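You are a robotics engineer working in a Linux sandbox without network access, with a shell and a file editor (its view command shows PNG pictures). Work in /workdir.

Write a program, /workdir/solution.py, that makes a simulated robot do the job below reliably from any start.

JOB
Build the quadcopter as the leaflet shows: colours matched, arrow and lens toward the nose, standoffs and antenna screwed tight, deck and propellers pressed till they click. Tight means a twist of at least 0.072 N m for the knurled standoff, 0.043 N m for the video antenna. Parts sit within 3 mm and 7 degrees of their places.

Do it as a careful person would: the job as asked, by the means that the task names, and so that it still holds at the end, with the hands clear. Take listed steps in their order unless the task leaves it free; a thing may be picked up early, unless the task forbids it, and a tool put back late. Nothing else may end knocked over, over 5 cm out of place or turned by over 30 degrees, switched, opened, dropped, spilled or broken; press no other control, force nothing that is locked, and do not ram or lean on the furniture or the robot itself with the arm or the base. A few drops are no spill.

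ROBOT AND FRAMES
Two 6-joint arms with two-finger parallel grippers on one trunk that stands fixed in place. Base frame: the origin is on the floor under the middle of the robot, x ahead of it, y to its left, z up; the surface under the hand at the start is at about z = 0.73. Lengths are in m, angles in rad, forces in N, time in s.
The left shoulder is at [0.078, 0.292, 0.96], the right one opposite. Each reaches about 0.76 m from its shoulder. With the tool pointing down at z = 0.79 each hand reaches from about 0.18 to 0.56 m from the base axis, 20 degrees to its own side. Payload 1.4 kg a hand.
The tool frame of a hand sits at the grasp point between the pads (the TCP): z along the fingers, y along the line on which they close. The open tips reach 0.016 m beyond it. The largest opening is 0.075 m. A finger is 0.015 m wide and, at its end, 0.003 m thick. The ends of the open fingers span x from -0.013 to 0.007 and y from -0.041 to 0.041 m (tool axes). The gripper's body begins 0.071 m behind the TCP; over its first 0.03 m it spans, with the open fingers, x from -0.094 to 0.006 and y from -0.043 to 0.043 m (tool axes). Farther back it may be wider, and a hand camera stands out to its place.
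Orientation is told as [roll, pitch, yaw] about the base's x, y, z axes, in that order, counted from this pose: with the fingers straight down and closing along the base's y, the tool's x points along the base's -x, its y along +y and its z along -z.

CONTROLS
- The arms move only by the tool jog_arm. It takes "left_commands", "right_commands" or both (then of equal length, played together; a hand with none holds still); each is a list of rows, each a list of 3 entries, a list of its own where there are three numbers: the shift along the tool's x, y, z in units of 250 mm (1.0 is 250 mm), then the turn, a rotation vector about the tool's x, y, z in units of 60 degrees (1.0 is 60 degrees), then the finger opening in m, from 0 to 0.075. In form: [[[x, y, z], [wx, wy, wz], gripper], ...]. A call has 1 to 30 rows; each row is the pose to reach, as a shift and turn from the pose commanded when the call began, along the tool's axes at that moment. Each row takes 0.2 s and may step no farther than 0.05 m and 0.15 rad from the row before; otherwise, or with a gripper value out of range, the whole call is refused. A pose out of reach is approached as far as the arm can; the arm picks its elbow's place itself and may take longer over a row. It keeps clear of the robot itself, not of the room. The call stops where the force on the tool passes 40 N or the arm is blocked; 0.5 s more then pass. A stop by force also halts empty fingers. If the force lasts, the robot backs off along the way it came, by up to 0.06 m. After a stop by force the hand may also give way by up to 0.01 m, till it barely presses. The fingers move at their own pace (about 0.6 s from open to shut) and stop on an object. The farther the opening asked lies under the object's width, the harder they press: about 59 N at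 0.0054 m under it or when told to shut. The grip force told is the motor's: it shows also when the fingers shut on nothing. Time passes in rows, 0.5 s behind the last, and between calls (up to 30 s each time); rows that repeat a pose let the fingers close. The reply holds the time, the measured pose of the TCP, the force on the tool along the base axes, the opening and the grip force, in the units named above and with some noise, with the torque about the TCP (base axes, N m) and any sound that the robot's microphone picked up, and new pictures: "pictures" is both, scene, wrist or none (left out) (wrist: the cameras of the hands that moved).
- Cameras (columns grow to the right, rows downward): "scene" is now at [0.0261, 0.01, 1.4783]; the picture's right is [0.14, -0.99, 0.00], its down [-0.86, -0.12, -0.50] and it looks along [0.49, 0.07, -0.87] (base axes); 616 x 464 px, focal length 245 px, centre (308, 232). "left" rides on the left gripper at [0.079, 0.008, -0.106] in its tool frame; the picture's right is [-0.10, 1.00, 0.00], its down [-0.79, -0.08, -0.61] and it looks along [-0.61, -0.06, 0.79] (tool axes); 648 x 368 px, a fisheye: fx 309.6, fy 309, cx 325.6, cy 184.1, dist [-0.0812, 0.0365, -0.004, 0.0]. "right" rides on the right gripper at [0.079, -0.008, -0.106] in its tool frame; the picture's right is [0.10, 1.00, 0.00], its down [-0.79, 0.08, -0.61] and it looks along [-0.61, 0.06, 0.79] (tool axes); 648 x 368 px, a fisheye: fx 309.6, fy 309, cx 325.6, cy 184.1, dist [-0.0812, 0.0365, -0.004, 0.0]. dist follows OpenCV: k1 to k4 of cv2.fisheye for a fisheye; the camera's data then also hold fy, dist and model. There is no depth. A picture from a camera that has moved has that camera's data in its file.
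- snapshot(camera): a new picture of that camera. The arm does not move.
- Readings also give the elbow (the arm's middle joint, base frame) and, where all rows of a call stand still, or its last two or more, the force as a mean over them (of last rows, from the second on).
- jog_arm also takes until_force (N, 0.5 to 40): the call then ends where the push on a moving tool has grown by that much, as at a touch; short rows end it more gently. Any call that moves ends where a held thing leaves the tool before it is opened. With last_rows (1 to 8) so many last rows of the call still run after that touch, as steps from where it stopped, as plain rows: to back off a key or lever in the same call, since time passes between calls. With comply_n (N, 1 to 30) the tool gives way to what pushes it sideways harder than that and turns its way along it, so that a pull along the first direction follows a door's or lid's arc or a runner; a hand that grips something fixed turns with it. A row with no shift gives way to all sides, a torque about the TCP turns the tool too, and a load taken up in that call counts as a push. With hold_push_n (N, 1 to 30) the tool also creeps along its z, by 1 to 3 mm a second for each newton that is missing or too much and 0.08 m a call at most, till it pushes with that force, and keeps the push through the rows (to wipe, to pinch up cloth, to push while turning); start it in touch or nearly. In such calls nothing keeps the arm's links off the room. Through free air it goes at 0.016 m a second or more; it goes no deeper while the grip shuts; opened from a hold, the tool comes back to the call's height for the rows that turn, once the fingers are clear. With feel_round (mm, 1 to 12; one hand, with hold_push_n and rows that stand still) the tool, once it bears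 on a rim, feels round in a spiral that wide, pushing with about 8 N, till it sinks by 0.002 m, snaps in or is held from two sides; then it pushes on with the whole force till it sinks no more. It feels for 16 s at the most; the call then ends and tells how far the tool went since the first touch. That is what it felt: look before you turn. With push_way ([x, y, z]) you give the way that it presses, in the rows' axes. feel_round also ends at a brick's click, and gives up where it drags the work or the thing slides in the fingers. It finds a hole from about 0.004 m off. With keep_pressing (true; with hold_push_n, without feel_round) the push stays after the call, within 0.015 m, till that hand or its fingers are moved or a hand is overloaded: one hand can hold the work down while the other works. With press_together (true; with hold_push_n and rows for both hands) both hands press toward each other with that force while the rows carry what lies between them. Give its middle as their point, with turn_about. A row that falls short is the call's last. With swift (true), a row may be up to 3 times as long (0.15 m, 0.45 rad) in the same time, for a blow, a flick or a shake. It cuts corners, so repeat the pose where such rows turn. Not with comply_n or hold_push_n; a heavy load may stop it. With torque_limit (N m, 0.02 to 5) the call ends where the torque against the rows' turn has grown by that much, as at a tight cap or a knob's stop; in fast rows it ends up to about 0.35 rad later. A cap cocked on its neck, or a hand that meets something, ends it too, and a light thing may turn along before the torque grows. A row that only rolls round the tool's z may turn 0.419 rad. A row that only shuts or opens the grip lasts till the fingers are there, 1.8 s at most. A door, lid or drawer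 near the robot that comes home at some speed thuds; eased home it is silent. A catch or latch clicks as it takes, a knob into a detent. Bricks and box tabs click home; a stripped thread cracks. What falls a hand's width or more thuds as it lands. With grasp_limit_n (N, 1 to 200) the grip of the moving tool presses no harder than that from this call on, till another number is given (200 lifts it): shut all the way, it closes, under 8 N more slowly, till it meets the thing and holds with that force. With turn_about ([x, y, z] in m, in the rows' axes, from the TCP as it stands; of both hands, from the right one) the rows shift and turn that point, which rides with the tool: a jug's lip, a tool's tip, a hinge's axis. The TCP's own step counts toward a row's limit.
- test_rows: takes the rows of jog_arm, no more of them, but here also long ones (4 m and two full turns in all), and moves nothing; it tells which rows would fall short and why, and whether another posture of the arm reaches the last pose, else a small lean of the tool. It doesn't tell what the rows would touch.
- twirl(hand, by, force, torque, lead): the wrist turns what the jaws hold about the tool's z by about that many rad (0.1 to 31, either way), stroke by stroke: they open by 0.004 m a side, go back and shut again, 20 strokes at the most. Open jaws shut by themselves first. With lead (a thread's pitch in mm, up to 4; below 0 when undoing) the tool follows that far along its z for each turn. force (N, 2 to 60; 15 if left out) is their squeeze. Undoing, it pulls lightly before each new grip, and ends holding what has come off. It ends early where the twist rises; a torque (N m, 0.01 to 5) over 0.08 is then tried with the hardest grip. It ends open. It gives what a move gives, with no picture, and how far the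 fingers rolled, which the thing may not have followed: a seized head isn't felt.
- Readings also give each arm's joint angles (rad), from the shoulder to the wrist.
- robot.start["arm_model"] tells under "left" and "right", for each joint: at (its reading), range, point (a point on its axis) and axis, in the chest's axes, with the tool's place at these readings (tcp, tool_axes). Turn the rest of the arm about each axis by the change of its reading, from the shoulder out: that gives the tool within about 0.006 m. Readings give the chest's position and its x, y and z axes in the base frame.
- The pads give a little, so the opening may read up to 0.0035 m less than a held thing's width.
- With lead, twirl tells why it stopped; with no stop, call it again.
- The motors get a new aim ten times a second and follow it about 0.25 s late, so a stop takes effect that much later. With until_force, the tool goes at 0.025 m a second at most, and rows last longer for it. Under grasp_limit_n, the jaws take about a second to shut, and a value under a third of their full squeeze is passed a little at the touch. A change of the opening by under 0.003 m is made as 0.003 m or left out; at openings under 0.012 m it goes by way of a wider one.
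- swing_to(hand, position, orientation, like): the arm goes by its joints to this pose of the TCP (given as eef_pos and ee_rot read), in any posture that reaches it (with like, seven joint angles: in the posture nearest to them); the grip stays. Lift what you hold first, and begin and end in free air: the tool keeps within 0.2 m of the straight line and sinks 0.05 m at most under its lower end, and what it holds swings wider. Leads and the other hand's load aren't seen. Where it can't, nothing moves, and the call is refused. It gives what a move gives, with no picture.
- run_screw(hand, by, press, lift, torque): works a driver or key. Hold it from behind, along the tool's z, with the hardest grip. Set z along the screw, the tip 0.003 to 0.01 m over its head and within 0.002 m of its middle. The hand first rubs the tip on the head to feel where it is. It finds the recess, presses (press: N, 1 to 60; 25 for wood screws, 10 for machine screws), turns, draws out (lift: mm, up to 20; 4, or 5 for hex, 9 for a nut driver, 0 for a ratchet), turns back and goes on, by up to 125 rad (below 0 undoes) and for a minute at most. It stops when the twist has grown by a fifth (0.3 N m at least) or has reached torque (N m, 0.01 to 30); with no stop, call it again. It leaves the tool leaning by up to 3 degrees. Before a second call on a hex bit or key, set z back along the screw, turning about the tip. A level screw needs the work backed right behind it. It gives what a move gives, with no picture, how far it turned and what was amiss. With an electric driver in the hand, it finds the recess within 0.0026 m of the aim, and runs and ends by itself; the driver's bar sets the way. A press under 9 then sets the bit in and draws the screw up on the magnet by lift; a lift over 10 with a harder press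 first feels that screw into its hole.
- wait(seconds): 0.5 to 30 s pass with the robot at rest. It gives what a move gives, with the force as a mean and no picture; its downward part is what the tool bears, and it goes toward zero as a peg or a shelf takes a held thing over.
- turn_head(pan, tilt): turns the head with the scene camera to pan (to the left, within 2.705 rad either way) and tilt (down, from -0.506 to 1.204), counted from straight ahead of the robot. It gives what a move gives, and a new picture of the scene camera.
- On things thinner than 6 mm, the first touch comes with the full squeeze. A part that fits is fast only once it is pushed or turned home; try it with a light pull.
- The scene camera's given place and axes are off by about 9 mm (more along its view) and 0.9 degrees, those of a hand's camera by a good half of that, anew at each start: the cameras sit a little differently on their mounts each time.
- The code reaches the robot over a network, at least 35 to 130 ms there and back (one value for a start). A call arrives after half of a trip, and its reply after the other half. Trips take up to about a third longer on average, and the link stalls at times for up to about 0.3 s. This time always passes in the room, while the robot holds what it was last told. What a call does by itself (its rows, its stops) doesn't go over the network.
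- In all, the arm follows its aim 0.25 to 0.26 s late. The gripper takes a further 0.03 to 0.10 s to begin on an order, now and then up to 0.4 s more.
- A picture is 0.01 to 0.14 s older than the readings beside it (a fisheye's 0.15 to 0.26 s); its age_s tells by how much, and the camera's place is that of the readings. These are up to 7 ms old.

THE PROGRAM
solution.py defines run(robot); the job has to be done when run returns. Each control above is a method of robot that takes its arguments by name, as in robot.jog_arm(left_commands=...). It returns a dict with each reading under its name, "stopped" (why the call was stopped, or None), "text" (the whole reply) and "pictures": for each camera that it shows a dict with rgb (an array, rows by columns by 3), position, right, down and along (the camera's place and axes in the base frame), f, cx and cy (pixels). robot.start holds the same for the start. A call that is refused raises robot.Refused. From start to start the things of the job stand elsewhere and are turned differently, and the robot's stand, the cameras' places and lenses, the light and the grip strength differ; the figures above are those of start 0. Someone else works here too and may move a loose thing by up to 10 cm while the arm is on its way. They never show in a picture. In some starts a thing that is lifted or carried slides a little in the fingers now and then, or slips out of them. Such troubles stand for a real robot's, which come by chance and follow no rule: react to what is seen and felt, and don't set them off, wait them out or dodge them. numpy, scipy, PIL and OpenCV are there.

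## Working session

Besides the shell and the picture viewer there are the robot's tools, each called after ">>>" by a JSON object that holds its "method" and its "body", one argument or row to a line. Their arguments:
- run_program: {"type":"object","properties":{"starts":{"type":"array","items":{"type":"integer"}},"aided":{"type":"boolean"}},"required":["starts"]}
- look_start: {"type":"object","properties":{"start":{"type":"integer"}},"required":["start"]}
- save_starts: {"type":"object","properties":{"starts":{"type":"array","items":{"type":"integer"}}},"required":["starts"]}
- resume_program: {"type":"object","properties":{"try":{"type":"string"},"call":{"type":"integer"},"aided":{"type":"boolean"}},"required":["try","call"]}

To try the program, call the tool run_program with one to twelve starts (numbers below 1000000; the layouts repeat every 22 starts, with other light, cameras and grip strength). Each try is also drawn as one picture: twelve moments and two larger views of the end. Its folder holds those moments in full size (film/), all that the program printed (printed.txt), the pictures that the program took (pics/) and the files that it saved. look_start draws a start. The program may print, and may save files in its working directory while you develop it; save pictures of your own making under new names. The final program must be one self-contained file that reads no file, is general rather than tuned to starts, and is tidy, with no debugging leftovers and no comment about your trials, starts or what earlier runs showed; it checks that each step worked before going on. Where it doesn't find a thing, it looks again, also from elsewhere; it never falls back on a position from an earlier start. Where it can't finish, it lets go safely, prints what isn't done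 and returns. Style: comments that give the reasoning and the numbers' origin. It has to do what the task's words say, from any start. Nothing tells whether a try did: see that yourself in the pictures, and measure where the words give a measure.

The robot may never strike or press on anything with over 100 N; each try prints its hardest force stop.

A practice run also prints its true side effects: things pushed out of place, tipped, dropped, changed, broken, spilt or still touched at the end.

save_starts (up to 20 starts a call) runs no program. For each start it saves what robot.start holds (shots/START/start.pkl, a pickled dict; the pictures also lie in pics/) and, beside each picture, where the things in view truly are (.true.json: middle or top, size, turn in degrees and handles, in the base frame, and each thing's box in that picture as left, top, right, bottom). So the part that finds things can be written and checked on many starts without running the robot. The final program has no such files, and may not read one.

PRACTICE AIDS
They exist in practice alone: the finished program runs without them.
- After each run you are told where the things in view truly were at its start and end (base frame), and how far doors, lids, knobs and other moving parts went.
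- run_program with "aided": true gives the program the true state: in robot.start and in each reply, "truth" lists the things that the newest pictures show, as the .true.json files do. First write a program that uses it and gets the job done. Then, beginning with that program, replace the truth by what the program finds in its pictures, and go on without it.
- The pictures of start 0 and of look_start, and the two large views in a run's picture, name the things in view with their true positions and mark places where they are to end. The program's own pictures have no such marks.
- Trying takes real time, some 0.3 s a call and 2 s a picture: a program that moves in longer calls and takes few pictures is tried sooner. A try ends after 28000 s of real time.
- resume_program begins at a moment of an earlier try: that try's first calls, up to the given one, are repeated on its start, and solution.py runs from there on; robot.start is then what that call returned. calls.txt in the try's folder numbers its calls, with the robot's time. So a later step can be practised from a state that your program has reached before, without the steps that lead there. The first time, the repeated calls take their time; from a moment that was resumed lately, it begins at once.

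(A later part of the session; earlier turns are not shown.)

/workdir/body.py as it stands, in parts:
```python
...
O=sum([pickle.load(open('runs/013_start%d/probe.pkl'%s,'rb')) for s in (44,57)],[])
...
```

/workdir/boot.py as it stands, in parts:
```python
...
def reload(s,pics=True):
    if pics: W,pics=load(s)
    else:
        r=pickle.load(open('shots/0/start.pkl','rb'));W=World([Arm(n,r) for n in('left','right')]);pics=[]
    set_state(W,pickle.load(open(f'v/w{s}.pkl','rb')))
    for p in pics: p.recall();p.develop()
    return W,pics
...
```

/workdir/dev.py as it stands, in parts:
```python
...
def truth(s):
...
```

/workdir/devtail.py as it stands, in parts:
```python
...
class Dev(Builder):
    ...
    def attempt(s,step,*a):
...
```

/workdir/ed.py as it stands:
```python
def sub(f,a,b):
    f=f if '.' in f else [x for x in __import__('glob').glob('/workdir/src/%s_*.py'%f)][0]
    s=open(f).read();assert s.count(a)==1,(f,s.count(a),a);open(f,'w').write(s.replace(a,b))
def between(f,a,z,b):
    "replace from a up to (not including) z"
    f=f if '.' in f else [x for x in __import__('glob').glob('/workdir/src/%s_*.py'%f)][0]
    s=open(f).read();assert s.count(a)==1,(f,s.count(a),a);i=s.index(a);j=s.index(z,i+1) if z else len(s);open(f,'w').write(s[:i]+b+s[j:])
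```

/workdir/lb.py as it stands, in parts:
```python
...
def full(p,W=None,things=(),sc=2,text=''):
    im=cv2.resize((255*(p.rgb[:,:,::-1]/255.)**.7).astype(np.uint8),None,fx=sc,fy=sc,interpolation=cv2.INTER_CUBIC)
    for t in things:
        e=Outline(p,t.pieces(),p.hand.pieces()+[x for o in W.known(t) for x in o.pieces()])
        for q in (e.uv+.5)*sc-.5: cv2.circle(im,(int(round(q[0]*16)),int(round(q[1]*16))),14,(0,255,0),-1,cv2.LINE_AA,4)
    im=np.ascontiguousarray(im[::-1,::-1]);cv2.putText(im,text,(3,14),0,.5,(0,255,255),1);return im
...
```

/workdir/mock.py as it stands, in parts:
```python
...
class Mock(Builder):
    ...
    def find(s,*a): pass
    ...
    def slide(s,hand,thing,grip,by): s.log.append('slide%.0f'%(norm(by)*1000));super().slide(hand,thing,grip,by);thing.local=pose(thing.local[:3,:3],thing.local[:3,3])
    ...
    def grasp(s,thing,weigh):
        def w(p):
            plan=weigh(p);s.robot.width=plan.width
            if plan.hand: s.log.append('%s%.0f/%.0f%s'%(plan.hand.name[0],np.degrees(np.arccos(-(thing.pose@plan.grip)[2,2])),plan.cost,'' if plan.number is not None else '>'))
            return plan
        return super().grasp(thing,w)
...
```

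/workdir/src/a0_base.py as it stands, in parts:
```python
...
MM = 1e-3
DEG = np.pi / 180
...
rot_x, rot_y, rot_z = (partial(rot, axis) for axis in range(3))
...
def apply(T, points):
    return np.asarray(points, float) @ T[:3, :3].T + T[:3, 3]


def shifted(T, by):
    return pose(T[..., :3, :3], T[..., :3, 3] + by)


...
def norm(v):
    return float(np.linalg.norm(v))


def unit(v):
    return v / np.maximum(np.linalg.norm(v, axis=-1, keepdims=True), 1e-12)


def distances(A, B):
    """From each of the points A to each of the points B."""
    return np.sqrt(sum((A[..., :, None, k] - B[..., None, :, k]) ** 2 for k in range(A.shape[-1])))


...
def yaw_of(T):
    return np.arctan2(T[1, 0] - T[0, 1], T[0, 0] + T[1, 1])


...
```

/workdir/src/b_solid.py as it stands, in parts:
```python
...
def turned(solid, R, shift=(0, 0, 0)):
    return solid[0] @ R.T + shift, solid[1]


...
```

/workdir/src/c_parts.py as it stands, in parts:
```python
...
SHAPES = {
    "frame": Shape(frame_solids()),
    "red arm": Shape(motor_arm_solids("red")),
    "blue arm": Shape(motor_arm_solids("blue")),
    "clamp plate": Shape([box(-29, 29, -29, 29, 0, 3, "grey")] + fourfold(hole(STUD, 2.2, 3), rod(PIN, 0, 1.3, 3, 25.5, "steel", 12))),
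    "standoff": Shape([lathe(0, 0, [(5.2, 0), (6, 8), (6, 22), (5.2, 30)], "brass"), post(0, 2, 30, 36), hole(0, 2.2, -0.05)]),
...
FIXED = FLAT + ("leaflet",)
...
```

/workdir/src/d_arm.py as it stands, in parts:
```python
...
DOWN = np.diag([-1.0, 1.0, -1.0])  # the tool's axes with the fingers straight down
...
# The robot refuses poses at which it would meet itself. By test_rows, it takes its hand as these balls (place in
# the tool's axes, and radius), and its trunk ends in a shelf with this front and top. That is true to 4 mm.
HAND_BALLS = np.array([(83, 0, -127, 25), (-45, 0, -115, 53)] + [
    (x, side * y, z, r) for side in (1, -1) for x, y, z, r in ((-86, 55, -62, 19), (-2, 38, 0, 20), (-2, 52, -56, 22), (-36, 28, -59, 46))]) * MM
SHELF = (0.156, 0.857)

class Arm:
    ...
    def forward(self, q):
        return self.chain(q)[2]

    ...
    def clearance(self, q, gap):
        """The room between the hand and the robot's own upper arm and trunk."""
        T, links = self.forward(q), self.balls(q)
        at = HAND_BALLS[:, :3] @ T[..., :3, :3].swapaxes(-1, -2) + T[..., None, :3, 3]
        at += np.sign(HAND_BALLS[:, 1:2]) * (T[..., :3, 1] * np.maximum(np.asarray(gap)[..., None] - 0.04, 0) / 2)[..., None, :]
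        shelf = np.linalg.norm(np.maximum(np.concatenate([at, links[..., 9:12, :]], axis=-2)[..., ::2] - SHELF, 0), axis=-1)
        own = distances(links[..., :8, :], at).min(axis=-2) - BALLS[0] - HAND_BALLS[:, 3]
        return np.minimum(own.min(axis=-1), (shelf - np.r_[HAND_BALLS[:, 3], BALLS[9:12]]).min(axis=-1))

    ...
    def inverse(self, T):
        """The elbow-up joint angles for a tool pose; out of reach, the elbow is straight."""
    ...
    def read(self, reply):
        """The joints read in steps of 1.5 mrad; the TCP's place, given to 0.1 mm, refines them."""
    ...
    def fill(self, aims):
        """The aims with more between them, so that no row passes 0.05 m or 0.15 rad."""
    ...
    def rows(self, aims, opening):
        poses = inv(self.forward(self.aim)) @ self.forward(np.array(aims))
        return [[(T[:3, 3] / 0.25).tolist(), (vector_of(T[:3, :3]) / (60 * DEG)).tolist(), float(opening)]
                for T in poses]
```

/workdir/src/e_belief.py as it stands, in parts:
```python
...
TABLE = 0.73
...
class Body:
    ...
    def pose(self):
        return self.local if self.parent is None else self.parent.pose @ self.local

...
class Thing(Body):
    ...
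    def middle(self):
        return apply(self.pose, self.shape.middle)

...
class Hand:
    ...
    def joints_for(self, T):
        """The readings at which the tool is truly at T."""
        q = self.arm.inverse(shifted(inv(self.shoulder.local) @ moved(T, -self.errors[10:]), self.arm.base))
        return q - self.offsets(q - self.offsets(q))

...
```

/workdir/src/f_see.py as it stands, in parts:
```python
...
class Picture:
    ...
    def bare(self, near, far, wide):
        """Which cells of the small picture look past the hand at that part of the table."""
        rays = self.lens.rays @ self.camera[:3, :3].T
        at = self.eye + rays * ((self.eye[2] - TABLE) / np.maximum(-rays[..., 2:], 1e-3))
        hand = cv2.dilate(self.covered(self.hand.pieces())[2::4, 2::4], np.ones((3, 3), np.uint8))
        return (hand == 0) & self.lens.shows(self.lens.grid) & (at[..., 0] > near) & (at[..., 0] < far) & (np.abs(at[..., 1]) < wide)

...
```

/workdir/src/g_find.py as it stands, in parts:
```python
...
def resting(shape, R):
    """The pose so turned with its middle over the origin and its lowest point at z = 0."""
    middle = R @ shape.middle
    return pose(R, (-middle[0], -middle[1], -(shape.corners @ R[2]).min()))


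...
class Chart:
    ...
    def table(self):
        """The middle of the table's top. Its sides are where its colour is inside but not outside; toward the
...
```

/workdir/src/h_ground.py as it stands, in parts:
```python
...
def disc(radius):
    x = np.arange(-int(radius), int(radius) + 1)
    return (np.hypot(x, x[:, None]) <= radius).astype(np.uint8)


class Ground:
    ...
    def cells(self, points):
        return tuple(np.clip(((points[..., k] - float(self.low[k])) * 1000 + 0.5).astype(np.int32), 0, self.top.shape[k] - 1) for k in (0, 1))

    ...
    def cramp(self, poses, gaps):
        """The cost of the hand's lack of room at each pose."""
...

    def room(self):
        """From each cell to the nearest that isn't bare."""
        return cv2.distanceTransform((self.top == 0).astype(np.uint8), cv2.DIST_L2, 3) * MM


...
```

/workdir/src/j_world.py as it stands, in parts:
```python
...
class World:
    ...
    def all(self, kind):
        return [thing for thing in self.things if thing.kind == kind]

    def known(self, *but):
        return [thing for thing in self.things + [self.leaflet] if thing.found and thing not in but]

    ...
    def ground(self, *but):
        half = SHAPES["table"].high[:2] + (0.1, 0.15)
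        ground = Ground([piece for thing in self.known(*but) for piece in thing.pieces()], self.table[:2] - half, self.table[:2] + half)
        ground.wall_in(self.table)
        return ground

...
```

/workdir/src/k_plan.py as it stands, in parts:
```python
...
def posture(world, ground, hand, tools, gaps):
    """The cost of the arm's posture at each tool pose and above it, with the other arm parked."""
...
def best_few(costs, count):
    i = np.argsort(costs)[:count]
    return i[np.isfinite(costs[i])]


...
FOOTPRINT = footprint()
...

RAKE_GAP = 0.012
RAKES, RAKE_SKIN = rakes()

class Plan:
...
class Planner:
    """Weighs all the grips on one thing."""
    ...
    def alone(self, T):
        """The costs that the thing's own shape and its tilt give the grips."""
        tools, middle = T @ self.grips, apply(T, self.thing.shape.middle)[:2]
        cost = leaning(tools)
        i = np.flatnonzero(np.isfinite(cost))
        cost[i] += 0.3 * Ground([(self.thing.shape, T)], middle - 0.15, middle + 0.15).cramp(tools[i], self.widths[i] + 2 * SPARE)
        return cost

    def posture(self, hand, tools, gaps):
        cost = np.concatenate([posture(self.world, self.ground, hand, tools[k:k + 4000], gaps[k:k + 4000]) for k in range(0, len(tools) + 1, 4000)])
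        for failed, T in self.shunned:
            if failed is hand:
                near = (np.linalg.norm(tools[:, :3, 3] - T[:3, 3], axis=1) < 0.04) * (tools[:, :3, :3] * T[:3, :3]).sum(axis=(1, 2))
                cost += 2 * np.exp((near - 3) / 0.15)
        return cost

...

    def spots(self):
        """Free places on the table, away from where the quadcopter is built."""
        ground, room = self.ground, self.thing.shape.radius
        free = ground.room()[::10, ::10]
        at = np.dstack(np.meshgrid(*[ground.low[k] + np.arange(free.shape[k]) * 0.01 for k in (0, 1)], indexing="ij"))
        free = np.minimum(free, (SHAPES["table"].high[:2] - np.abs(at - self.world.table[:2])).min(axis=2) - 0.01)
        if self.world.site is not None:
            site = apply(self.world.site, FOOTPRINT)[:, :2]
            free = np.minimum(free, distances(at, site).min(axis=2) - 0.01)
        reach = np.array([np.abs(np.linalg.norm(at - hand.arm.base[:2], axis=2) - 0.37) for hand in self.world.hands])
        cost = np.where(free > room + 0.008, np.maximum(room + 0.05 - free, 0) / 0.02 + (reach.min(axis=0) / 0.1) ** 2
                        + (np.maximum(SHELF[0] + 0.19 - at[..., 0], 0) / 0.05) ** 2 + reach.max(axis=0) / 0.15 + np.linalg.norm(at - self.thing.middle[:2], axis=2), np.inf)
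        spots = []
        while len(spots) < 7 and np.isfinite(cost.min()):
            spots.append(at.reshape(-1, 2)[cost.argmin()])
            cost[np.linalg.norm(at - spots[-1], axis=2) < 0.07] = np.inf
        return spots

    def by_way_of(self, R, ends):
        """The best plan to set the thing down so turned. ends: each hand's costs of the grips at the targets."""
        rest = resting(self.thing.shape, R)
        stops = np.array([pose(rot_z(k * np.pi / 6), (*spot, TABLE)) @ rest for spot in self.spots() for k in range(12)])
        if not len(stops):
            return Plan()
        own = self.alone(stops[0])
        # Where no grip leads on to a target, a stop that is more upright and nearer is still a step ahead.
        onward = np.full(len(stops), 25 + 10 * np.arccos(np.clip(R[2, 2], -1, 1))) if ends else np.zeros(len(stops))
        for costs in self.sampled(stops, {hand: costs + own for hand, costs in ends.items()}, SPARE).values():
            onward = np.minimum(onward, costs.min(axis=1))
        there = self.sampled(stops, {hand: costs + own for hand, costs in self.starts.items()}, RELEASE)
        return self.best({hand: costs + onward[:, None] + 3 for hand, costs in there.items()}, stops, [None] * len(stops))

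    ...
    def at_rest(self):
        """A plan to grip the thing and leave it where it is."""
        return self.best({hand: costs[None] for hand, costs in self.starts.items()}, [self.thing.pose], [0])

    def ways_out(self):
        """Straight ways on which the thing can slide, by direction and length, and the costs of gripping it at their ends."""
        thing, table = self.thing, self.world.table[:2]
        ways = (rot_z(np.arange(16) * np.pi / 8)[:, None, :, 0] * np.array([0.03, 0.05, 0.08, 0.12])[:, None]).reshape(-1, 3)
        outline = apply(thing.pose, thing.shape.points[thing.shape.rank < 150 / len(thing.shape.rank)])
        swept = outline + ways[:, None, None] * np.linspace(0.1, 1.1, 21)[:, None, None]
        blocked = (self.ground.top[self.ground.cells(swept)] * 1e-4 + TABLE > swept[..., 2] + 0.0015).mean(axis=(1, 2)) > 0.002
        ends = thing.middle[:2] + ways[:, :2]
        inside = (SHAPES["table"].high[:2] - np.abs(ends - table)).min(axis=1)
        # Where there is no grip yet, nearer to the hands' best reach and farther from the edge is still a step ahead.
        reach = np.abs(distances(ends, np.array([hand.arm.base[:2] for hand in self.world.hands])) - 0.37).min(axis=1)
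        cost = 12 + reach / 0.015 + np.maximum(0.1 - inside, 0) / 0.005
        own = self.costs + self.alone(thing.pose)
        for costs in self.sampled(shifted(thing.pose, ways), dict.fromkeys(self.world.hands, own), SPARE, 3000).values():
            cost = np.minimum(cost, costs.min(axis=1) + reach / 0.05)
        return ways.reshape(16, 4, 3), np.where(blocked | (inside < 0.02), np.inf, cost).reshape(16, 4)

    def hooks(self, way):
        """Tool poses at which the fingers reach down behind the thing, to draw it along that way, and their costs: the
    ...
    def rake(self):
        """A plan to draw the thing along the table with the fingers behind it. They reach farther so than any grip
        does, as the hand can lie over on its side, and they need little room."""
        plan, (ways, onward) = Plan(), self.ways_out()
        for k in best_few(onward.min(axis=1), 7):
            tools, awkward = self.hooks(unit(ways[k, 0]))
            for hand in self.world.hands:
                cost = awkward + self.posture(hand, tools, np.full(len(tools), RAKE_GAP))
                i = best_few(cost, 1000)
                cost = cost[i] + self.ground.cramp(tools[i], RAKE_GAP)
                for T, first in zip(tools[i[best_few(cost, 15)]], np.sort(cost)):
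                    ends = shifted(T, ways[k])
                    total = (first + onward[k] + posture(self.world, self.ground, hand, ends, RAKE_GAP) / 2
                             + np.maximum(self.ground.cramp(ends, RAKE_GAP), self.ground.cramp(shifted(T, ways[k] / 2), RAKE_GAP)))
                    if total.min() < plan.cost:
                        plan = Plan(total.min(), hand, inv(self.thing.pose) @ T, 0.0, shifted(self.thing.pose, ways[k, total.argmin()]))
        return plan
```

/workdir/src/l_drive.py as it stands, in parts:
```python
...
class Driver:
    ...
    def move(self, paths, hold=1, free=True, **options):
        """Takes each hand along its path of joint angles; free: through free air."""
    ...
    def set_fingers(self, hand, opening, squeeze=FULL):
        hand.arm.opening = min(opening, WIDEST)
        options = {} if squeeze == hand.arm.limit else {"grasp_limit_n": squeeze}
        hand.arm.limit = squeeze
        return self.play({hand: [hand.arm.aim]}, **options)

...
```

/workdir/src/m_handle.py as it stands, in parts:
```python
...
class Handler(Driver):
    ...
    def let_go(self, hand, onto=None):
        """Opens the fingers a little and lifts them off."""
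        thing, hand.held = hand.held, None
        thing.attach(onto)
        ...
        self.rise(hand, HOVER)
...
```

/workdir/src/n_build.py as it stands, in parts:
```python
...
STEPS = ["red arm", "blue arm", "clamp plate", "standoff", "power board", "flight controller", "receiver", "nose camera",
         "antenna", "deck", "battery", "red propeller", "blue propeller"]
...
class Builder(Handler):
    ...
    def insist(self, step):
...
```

View /workdir/v/a.png

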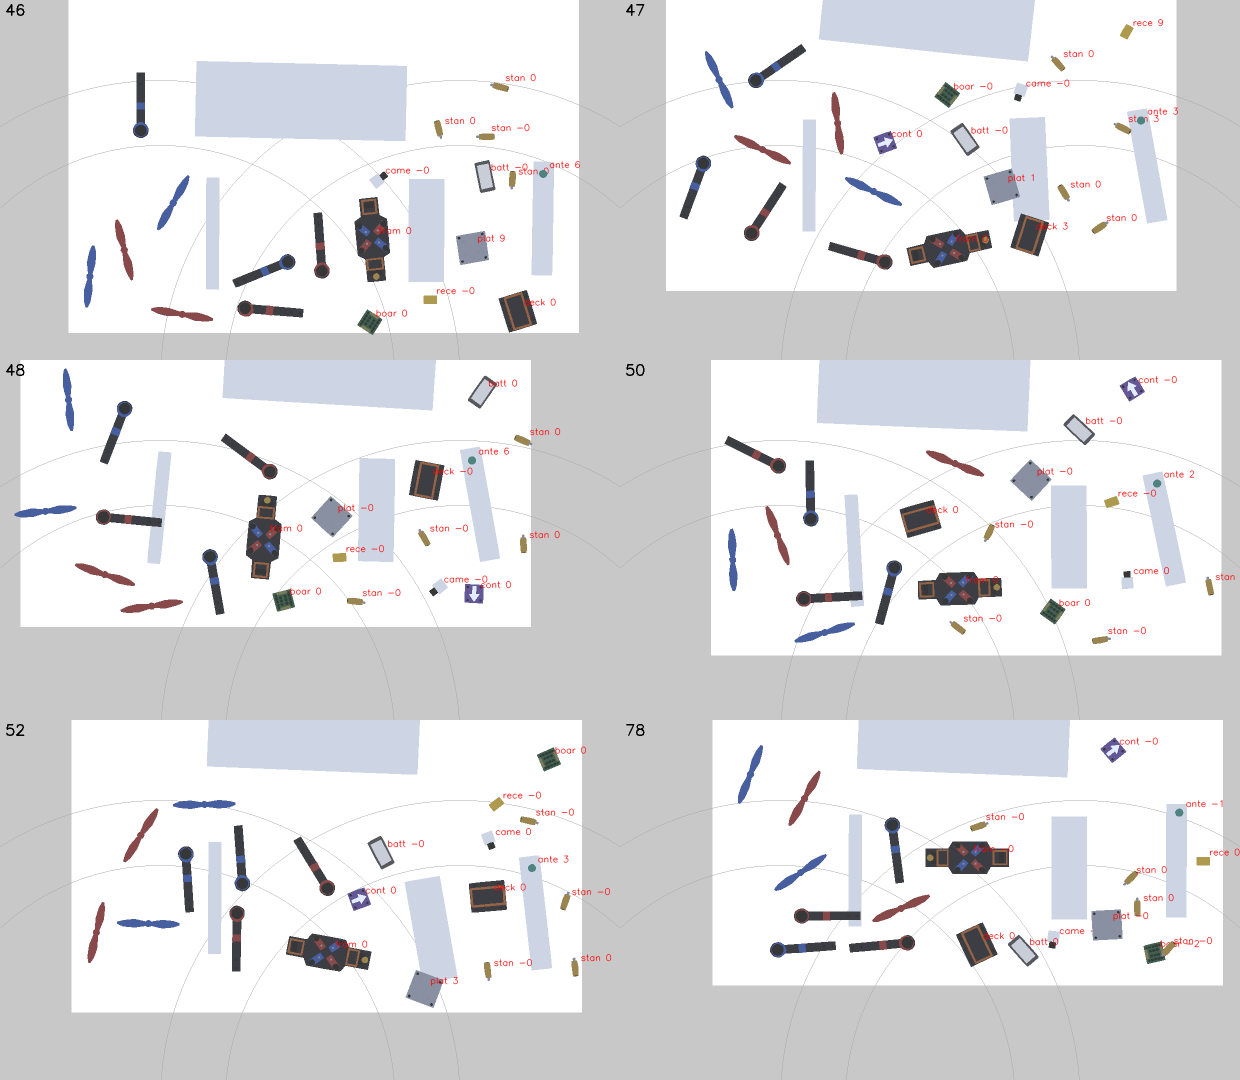

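```bash
cd /workdir && cat > e1.py <<'EOF'
from ed import *
between('mock.py','    def slide(s,hand','    def best_stroke',"    def rake(s,hand,thing,grip,by): s.log.append('rake%.0f'%(norm(by)*1000));super().rake(hand,thing,grip,by);thing.found=True\n")
EOF
./py e1.py; cat body.py | head -60; cat > t9.py <<'EOF'
exec(open('boot.py').read())
W,_=reload(46,False);t=W.all('power board')[0];P=Planner(W,t);ways,onward=P.ways_out()
print(t.middle.round(3),'yaw',round(yaw_of(t.pose)/DEG),'table',W.table.round(3));print(' onward',onward.min(axis=1).round(0))
print([x for x in truth(46) if x[0]=='power board'])
for h in W.hands:
    for k in range(16):
        tools,awk=P.hooks(unit(ways[k,0]));po=P.posture(h,tools,np.full(len(tools),RAKE_GAP));i=best_few(awk+po,1000);cr=P.ground.cramp(tools[i],RAKE_GAP)
        if not len(i): continue
        j=(awk[i]+po[i]+cr).argmin();T=tools[i[j]];ends=shifted(T,ways[k])
        print('  ',h.name,k,len(tools),len(i),'awk %.1f post %.1f cramp %.1f'%(awk[i[j]],po[i[j]],cr[j]),'q',h.joints_for(T).round(2),'lean %.0f'%np.degrees(np.arccos(-T[2,2])),'ends',posture(W,P.ground,h,ends,RAKE_GAP).round(0),P.ground.cramp(ends,RAKE_GAP).round(0),onward[k].round(0))
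EOF
./py t9.py
```

```text
exec(open('dev.py').read())
import re
O=sum([pickle.load(open('runs/013_start%d/probe.pkl'%s,'rb')) for s in (44,57)],[])
r=pickle.load(open('shots/0/start.pkl','rb'));A=Arm('right',r)
B=[];F=[]
for h,q,r in O:
    m=re.search(r"\(row (\d+): the arm would meet the robot's body; short by ([\d.]+)",r['text'])
    if not m:
        if 'short' not in r['text']: F+=list(q[1:])
        continue
    k=int(m[1])-1
    if k<3: continue
    F+=list(q[1:k]);f=np.clip(1-float(m[2])/.00875,-.5,1);B.append(q[k-1]+f*(q[k]-q[k-1]))
B=np.array(B);F=np.array(F)
[ 0.18 -0.12  0.73] yaw 147 table [ 0.51 -0.03  0.73]
 onward [ 4.  3.  3.  3. 29. inf inf inf inf inf inf inf 34.  7.  5.  6.]
[('power board', array([[-0.84, -0.54,  0.  ,  0.19],
       [ 0.54, -0.84,  0.  , -0.12],
       [ 0.  ,  0.  ,  1.  ,  0.73],
       [ 0.  ,  0.  ,  0.  ,  1.  ]]), False)]
   left 5 3910 21 awk 4.2 post 1.4 cramp 1.0 q [1.07 1.   1.39 0.56 1.12 1.11] lean 25 ends [inf inf inf inf] [ 1.  2. inf  1.] [inf inf inf inf]
   left 6 4070 82 awk 3.7 post 1.4 cramp 0.3 q [1.11 1.07 1.17 0.88 1.36 1.38] lean 10 ends [inf inf inf inf] [0. 0. 0. 0.] [inf inf inf inf]
   left 7 4158 112 awk 2.3 post 1.5 cramp 0.3 q [1.08 1.04 1.23 0.85 1.36 1.36] lean 10 ends [inf inf inf inf] [0. 0. 0. 0.] [inf inf inf inf]
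   left 8 4003 172 awk 3.7 post 0.6 cramp 0.5 q [0.97 0.99 1.44 0.51 0.9  0.26] lean 37 ends [inf inf inf inf] [0. 0. 0. 0.] [inf inf inf inf]
   left 9 3928 129 awk 3.8 post 1.0 cramp 0.5 q [0.97 0.95 1.52 0.47 0.9  0.25] lean 37 ends [inf inf inf inf] [0. 0. 0. 0.] [inf inf inf inf]
   left 10 4130 73 awk 4.0 post 0.3 cramp 3.7 q [0.99 1.15 1.13 1.06 1.17 0.97] lean 25 ends [inf inf inf inf] [7. 7. 1. 0.] [inf inf inf inf]
   left 11 4214 29 awk 3.6 post 0.8 cramp 7.2 q [1.01 1.09 1.24 1.   1.17 0.98] lean 25 ends [inf inf inf inf] [ 7.  7. inf  0.] [inf inf inf inf]
   right 5 3910 26 awk 3.7 post 1.5 cramp 0.9 q [0.45 0.61 2.29 0.53 1.25 0.7 ] lean 25 ends [inf inf inf inf] [ 7.  7.  7. inf] [inf inf inf inf]
   right 6 4070 84 awk 3.8 post 1.6 cramp 1.8 q [0.4  0.58 2.35 0.43 1.19 0.92] lean 25 ends [inf inf inf inf] [4. 4. 1. 0.] [inf inf inf inf]
   right 7 4158 169 awk 2.8 post 1.5 cramp 0.5 q [0.7  0.81 1.89 1.03 1.58 1.54] lean 37 ends [inf inf inf inf] [0. 0. 0. 0.] [inf inf inf inf]
   right 8 4003 257 awk 3.2 post 0.7 cramp 0.5 q [ 0.5   0.63  2.22  0.44  0.92 -0.31] lean 37 ends [inf inf inf inf] [0. 0. 0. 0.] [inf inf inf inf]
   right 9 3928 198 awk 3.8 post 0.7 cramp 0.5 q [ 0.54  0.63  2.21  0.42  0.91 -0.26] lean 37 ends [inf inf inf inf] [0. 0. 0. 0.] [inf inf inf inf]
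   right 10 4130 84 awk 3.0 post 1.2 cramp 3.7 q [ 0.51  0.72  2.16  0.47  0.77 -0.34] lean 46 ends [inf inf inf inf] [4. 4. 2. 0.] [inf inf inf inf]
   right 11 4214 21 awk 3.6 post 0.9 cramp 7.2 q [0.72 0.73 2.02 0.68 1.24 0.71] lean 25 ends [inf inf inf inf] [ 7.  7. inf  0.] [inf inf inf inf]
```

```bash
cd /workdir && cat > t9.py <<'EOF'
exec(open('body.py').read())
print(len(B),len(F),{k:v for k,v in O[0][2].items() if 'gap' in k})
def balls(q):
    T=A.forward(q);return HAND_BALLS[:,:3]@T[...,:3,:3].swapaxes(-1,-2)+T[...,None,:3,3]
def d(q,low):
    at=balls(q);dx=np.maximum(at[...,0]-SHELF[0],0);dz=np.maximum(np.maximum(at[...,2]-SHELF[1],low-at[...,2]),0)
    return np.hypot(dx,dz)-HAND_BALLS[:,3],at
for low in (0,.796):
    db,at=d(B,low);df,af=d(F,low)
    near=db.min(axis=1)<.02
    print(low,'boundary',near.sum(),'free violating',(df.min(axis=1)<-.004).sum())
    for k in range(len(HAND_BALLS)):
        m=near&(db.argmin(axis=1)==k);mf=df[:,k]<0
        if m.any(): print('  ball',k,HAND_BALLS[k]/MM,m.sum(),np.percentile(db[m,k],[0,25,50,75,100])/MM,'z',np.percentile(at[m,k,2],[0,50,100]).round(3),'y',np.percentile(at[m,k,1],[0,100]).round(2),'| free inside',mf.sum(),np.percentile(af[mf,k,2],[0,50,100]).round(3) if mf.any() else '',np.percentile(af[mf,k,0],[0,50,100]).round(3) if mf.any() else '')
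EOF
./py t9.py; ls runs/013_start44; grep -n "probe" -l *.py | head
```

```text
613 14473 {}
0 boundary 561 free violating 46
  ball 0 [  83.    0. -127.   25.] 88 [-12.78  -1.09   1.64   5.88  17.06] z [0.82 0.87 0.9 ] y [-0.42  0.19] | free inside 39 [0.84 0.87 0.88] [0.1  0.17 0.18]
  ball 1 [ -45.    0. -115.   53.] 4 [-1.69 -0.97 -0.49  0.25  1.72] z [0.83 0.84 0.89] y [-0.07  0.18] | free inside 3 [0.84 0.84 0.89] [0.2  0.2  0.21]
  ball 2 [-86.  55. -62.  19.] 103 [-14.07  -1.5   -0.84   0.04   1.46] z [0.78 0.84 0.88] y [-0.27  0.24] | free inside 62 [0.78 0.84 0.87] [0.16 0.17 0.17]
  ball 3 [-2. 38.  0. 20.] 87 [-15.54  -2.85  -0.28   2.02  18.47] z [0.75 0.85 0.89] y [-0.36  0.28] | free inside 54 [0.73 0.84 0.88] [0.11 0.17 0.18]
  ball 4 [ -2.  52. -56.  22.] 86 [-3.73 -1.36 -0.74  0.01  6.55] z [0.79 0.83 0.88] y [-0.32  0.22] | free inside 36 [0.76 0.82 0.87] [0.16 0.18 0.18]
  ball 5 [-36.  28. -59.  46.] 29 [-2.71 -1.38 -0.12  1.85  5.76] z [0.81 0.89 0.91] y [-0.32  0.19] | free inside 18 [0.76 0.88 0.9 ] [0.16 0.2  0.2 ]
  ball 6 [-86. -55. -62.  19.] 12 [-13.53  -2.43  -1.79  -0.96   0.96] z [0.77 0.82 0.84] y [-0.44  0.17] | free inside 10 [0.77 0.79 0.85] [0.16 0.17 0.17]
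  ball 7 [ -2. -38.   0.  20.] 79 [-15.27  -2.91  -0.54   2.38  19.7 ] z [0.74 0.85 0.9 ] y [-0.37  0.17] | free inside 47 [0.73 0.78 0.87] [0.15 0.17 0.18]
  ball 8 [ -2. -52. -56.  22.] 64 [-4.65 -2.34 -1.52  0.97  9.85] z [0.79 0.84 0.88] y [-0.4   0.19] | free inside 36 [0.79 0.83 0.88] [0.16 0.17 0.18]
  ball 9 [-36. -28. -59.  46.] 9 [-8.67 -4.83 -2.86 -1.69  4.35] z [0.83 0.88 0.9 ] y [-0.35  0.21] | free inside 13 [0.78 0.88 0.9 ] [0.15 0.19 0.2 ]
0.796 boundary 561 free violating 22
  ball 0 [  83.    0. -127.   25.] 88 [-12.78  -1.09   1.64   5.88  17.06] z [0.82 0.87 0.9 ] y [-0.42  0.19] | free inside 39 [0.84 0.87 0.88] [0.1  0.17 0.18]
  ball 1 [ -45.    0. -115.   53.] 5 [-1.69 -1.53 -0.74 -0.24  1.72] z [0.83 0.84 0.89] y [-0.07  0.18] | free inside 3 [0.84 0.84 0.89] [0.2  0.2  0.21]
  ball 2 [-86.  55. -62.  19.] 101 [-3.65 -1.38 -0.73  0.08  1.46] z [0.78 0.84 0.88] y [-0.27  0.24] | free inside 56 [0.78 0.84 0.87] [0.16 0.17 0.17]
  ball 3 [-2. 38.  0. 20.] 81 [-6.3  -2.06  0.44  2.42 18.47] z [0.77 0.85 0.89] y [-0.36  0.28] | free inside 35 [0.79 0.86 0.88] [0.11 0.17 0.18]
  ball 4 [ -2.  52. -56.  22.] 92 [-4.35 -1.35 -0.62  0.14  6.55] z [0.79 0.83 0.88] y [-0.32  0.22] | free inside 33 [0.8  0.82 0.87] [0.17 0.18 0.18]
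  ball 5 [-36.  28. -59.  46.] 30 [-2.71 -1.29 -0.13  1.81  5.76] z [0.8  0.89 0.91] y [-0.32  0.19] | free inside 17 [0.81 0.88 0.9 ] [0.16 0.19 0.2 ]
  ball 6 [-86. -55. -62.  19.] 11 [-3.01 -1.94 -1.42 -0.28  0.96] z [0.8  0.82 0.84] y [-0.44  0.17] | free inside 5 [0.8  0.82 0.85] [0.17 0.17 0.17]
  ball 7 [ -2. -38.   0.  20.] 65 [-6.2  -1.85  0.25  2.52 19.7 ] z [0.78 0.85 0.9 ] y [-0.37  0.14] | free inside 24 [0.78 0.85 0.87] [0.17 0.17 0.18]
  ball 8 [ -2. -52. -56.  22.] 77 [-4.65 -2.07 -1.18  0.95  9.85] z [0.79 0.83 0.88] y [-0.4   0.19] | free inside 35 [0.79 0.84 0.88] [0.16 0.17 0.18]
  ball 9 [-36. -28. -59.  46.] 11 [-8.67 -4.68 -1.76 -0.61  4.35] z [0.78 0.88 0.9 ] y [-0.37  0.21] | free inside 12 [0.79 0.89 0.9 ] [0.15 0.19 0.2 ]
calls.txt
film
film.png
pics
printed.txt
probe.pkl
solution.py
body.py
ex5.py
```

```bash
cd /workdir && cat ex5.py; head -5 runs/013_start44/calls.txt | cut -c1-300; grep -h "body" runs/01[2-6]*/log.txt | cut -c1-200 | head
```

```text
def run(robot):
    D=Driver(robot);rng=np.random.default_rng(int(robot.start['left_eef_pos'][0]*1e4));out=[]
    D.move({h:[h.arm.parked] for h in D.hands})
    for h in D.hands:
        A=h.arm;D.move({h:[A.inverse(pose(rot_z(A.side*.5)@DOWN,(.4,-.12*A.side,.95)))]},4);t0=time.time()
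        while time.time()-t0<110:
            y=rng.uniform(-.35,.33)*A.side;z=.74+.22*rng.random()**1.5;a=rng.uniform(0,7);l=rng.uniform(0,45)*DEG*rng.random()**.5
            R=rot_of(l*np.array([np.cos(a),np.sin(a),0]))@rot_z(rng.uniform(-3.2,3.2))@DOWN
            P=pose(R,np.c_[np.linspace(.385,.14,29),np.full(29,y),np.full(29,z)]);q=A.inverse(P)
            ok=((q>JOINT_LOW+.03)&(q<JOINT_HIGH-.03)).all(1)&(q[:,2]>.35)
            if ok.sum()<15: continue
            i=np.flatnonzero(ok)
            if (np.diff(i)>1).any(): continue
            q=np.vstack([(A.aim+q[i[0]])/2,q[i]])
            try: r=robot.test_rows(**{h.name+'_commands':A.rows(q,.04)})
            except robot.Refused as e: r=str(e)
            out.append((h.name,q,r if isinstance(r,str) else {k:v for k,v in r.items() if k!='pictures'}))
        D.move({h:[h.arm.parked]})
    pickle.dump(out,open('probe.pkl','wb'));print(len(out))
1 2.0 s jog_arm
2 5.3 s jog_arm
3 5.4 s test_rows
4 5.5 s test_rows
5 5.6 s test_rows
174 343   STOP stopped in row 28 (right hand): the arm was blocked (arm near the robot's body); the commanded pose is now the measured one
174 343 TROUBLE stopped in row 28 (right hand): the arm was blocked (arm near the robot's body); the commanded pose is now the measured one
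180 363   STOP stopped in row 21 (left hand): the arm was blocked (arm near the robot's body); the commanded pose is now the measured one
180 363 TROUBLE stopped in row 21 (left hand): the arm was blocked (arm near the robot's body); the commanded pose is now the measured one
```

```bash
cd /workdir && cat > e1.py <<'EOF'
from ed import *
between('k','''    def spots(self):''','''        own = self.alone(stops[0])''','''    def stops(self, R):
        """Poses for the thing, so turned, at a few free places away from where the quadcopter is built, and their costs.
        The best places have room around them and are in easy reach of both hands."""
        world, ground, shape = self.world, self.ground, self.thing.shape
        turns = pose(rot_z(np.arange(12) * np.pi / 6)) @ resting(shape, R)
        outlines = shape.points[shape.rank < 80 / len(shape.rank)] @ turns[:, :3, :3].transpose(0, 2, 1) + turns[:, None, :3, 3]
        at = np.stack(np.meshgrid(np.arange(0.25, 0.7, 0.01), np.arange(-0.55, 0.55, 0.01), TABLE), axis=-1).reshape(-1, 3)
        free = ground.room(apply(world.site, FOOTPRINT) if world.site is not None else None, world.table)
        room = free[ground.cells(at[:, None, None] + outlines)].min(axis=2)
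        reach = np.abs(distances(at[:, :2], np.array([hand.arm.base[:2] for hand in world.hands])) - 0.37)
        cost = ((reach.min(axis=1) / 0.1) ** 2 + reach.max(axis=1) / 0.15 + (np.maximum(SHELF[0] + 0.19 - at[:, 0], 0) / 0.05) ** 2
                + np.linalg.norm(at - self.thing.middle, axis=1))
        cost = np.where(room > 0.008, cost[:, None] + np.maximum(0.05 - room, 0) / 0.02, np.inf)
        spots, left = [], cost.min(axis=1)
        while len(spots) < 7 and np.isfinite(left.min()):
            spots.append(left.argmin())
            left[np.linalg.norm(at - at[spots[-1]], axis=1) < 0.07] = np.inf
        i, k = np.nonzero(np.isfinite(cost[spots]))
        return shifted(turns[k], at[spots][i]), (cost[spots][i, k] - cost.min()) / 2

    def by_way_of(self, R, ends):
        """The best plan to set the thing down so turned. ends: each hand's costs of the grips at the targets."""
        stops, awkward = self.stops(R)
        if not len(stops):
            return Plan()
''')
sub('k','costs + onward[:, None] + 3 for','costs + (onward + awkward)[:, None] + 3 for')
sub('h','''    def room(self):
        """From each cell to the nearest that isn't bare."""
        return cv2.distanceTransform((self.top == 0).astype(np.uint8), cv2.DIST_L2, 3) * MM
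''','''    def room(self, reserved=None, table=None):
        """From each cell to the nearest that isn't bare, or is within 10 mm of the reserved points or the table's rim."""
        taken = np.zeros(self.top.shape, np.uint8)
        if table is not None:
            half = SHAPES["table"].high
            (x0, y0), (x1, y1) = self.cells(table - half), self.cells(table + half)
            taken[:] = 1
            taken[x0:x1, y0:y1] = 0
        if reserved is not None:
            taken[self.cells(reserved)] = 1
        return cv2.distanceTransform(((self.top == 0) & (cv2.dilate(taken, disc(10)) == 0)).astype(np.uint8), cv2.DIST_L2, 3) * MM
''')
sub('d','''# the tool's axes, and radius), and its trunk ends in a shelf with this front and top. That is true to 4 mm.''','''# the tool's axes, and radius), and its trunk ends in a shelf with this front, underside and top. That is true to 4 mm.''')
sub('d','SHELF = (0.156, 0.857)','SHELF = (0.156, 0.796, 0.857)')
sub('d','''        shelf = np.linalg.norm(np.maximum(np.concatenate([at, links[..., 9:12, :]], axis=-2)[..., ::2] - SHELF, 0), axis=-1)
''','''        x, _, z = np.moveaxis(np.concatenate([at, links[..., 9:12, :]], axis=-2), -1, 0)
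        shelf = np.hypot(np.maximum(x - SHELF[0], 0), z - np.clip(z, *SHELF[1:]))
''')
EOF
./py e1.py; cat > exr.py <<'EOF'


def run(robot):
    B=Dev(robot);B.insist(B.set_up);W=B.world
    if abs(W.table[0]-.352-.155)<.012 and abs(W.table[1]+.027)<.01:
        h=W.hands[1];A=h.arm
        for gap in (.075,.043,.012):
            B.move({h:[A.inverse(pose(rot_z(np.pi/2)@DOWN,(.36,-.1,.83)))]},3);B.set_fingers(h,gap)
            for ask in (gap,.075 if gap<.07 else .012):
                q=A.inverse(pose(rot_z(np.pi/2)@rot_x(-.5)@DOWN,np.c_[np.linspace(.33,.15,26),np.full(26,-.1),np.full(26,.825)]))
                r=B.robot.test_rows(right_commands=A.rows(A.fill(q),ask));print(gap,ask,len(A.fill(q))-26,r['text'][:260])
    def one(t):
        plan=B.grasp(t,Planner.at_rest);B.let_go(plan.hand)
    for t in sorted(W.known(),key=lambda t:STEPS.index(t.kind) if t.kind in STEPS else 0):
        if t.kind in FIXED or t.kind.endswith('arm') or t is W.frame or B.robot.clock>520: continue
        if .27<min(norm(t.middle[:2]-h.arm.base[:2]) for h in W.hands)<.45 and t.middle[1]-W.table[1]>-.4: continue
        if Planner(W,t).at_rest().cost>13:
            def step(kind): B.find(t);one(t)
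            print(t.kind,any(B.attempt(step,t.kind) for _ in range(2)),end='; ')
    B.insist(B.withdraw)
EOF
./mk exr.py; (./py mock.py 46 > v/m1.txt 2>&1 &); ./py mock.py 48 > v/m2.txt 2>&1; sleep 5; cat v/m1.txt v/m2.txt
```

```text
46 cpu 115 robot 1247 548 104 frame:l8/6> l8/6> r0/2 site [0.37 0.05] -90 | arm:l0/3 | arm:l21/8 | arm:l0/3 | arm:l22/5 | plate:r10/3 | stand:r45/17> r0/3 L3.7 | stand:r0/21> l37/13> r0/3 L3.7 | stand:r45/16> r0/3 R3.7 | stand:r30/25> l37/13> l0/3 L3.7 | board:l0/inf TROUBLE no grip fits the power board | contr:r0/3 | recei:r22/4 | camer:r15/2 | anten:r1/3 R3.7 | deck:r30/6 | batte:r7/2 | prope:l22/8 | prope:l15/5 | prope:l7/3 | prope:l7/4
48 cpu 132 robot 1374 605 117 frame:l7/6> l0/2 site [0.44 0.16] 160 | arm:l34/8 | arm:l0/3 | arm:l0/3 | arm:l38/5 | plate:l22/6 | stand:r45/16> l0/3 L3.7 | stand:r0/20> r37/12> l0/3 L3.7 | stand:r45/30> r37/13> l0/3 L3.7 | stand:rake80 r45/30> l37/12> l0/3 L3.7 HIT(7, [0.62, -0.33, 0.8]) | board:l8/4 | contr:r0/8> l8/3 | recei:l15/2 | camer:r15/2 | anten:r23/9> l0/3 L3.7 | deck:r30/3 | batte:r52/7 | prope:l7/4 | prope:l15/4 | prope:l7/3 | prope:l52/18> l15/4
```

```bash
cd /workdir && cat > e1.py <<'EOF'
from ed import *
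between('k','''                    ends = shifted(T, ways[k])''','''                    if total.min() < plan.cost''','''                    path = shifted(T, np.outer(np.arange(1, 13) * 0.01, unit(ways[k, 0])))
                    worst = np.maximum.accumulate(posture(self.world, self.ground, hand, path, RAKE_GAP) / 2 + self.ground.cramp(path, RAKE_GAP))
                    total = first + worst[np.array(RAKE_LENGTHS) - 1] + onward[k]
''')
sub('k','np.array([0.03, 0.05, 0.08, 0.12])[:, None]).reshape(-1, 3)','np.c_[RAKE_LENGTHS] * 0.01).reshape(-1, 3)')
sub('k','RAKE_GAP = 0.012\n','RAKE_GAP, RAKE_LENGTHS = 0.012, [3, 5, 8, 12]  # m, cm\n')
EOF
./py e1.py; ./py t6.py 48 50 | cut -c1-400; ./mk exr.py
```

```text
48 standoff (0.66 -0.43 r0.612 wall 14) inf -> r 56 lean 46 roll -31 by [-28.  11.] 5.2s tip z 5.3 rise[0, 2, 3, 5, 6, 4]
50 controller (0.76 -0.40 r0.710 wall 178) inf -> r 23 lean 57 roll 57 by [-111.   46.] 4.5s tip z 8.5 rise[0, 1, 1, 1, 3, 3] | standoff (0.37 -0.56 r0.402 wall 24) 14 -> r 5 lean 37 roll -37 by [-19.  46.] 5.5s tip z 2.0 rise[-2, -1, 2, 3, 7, 10]
```

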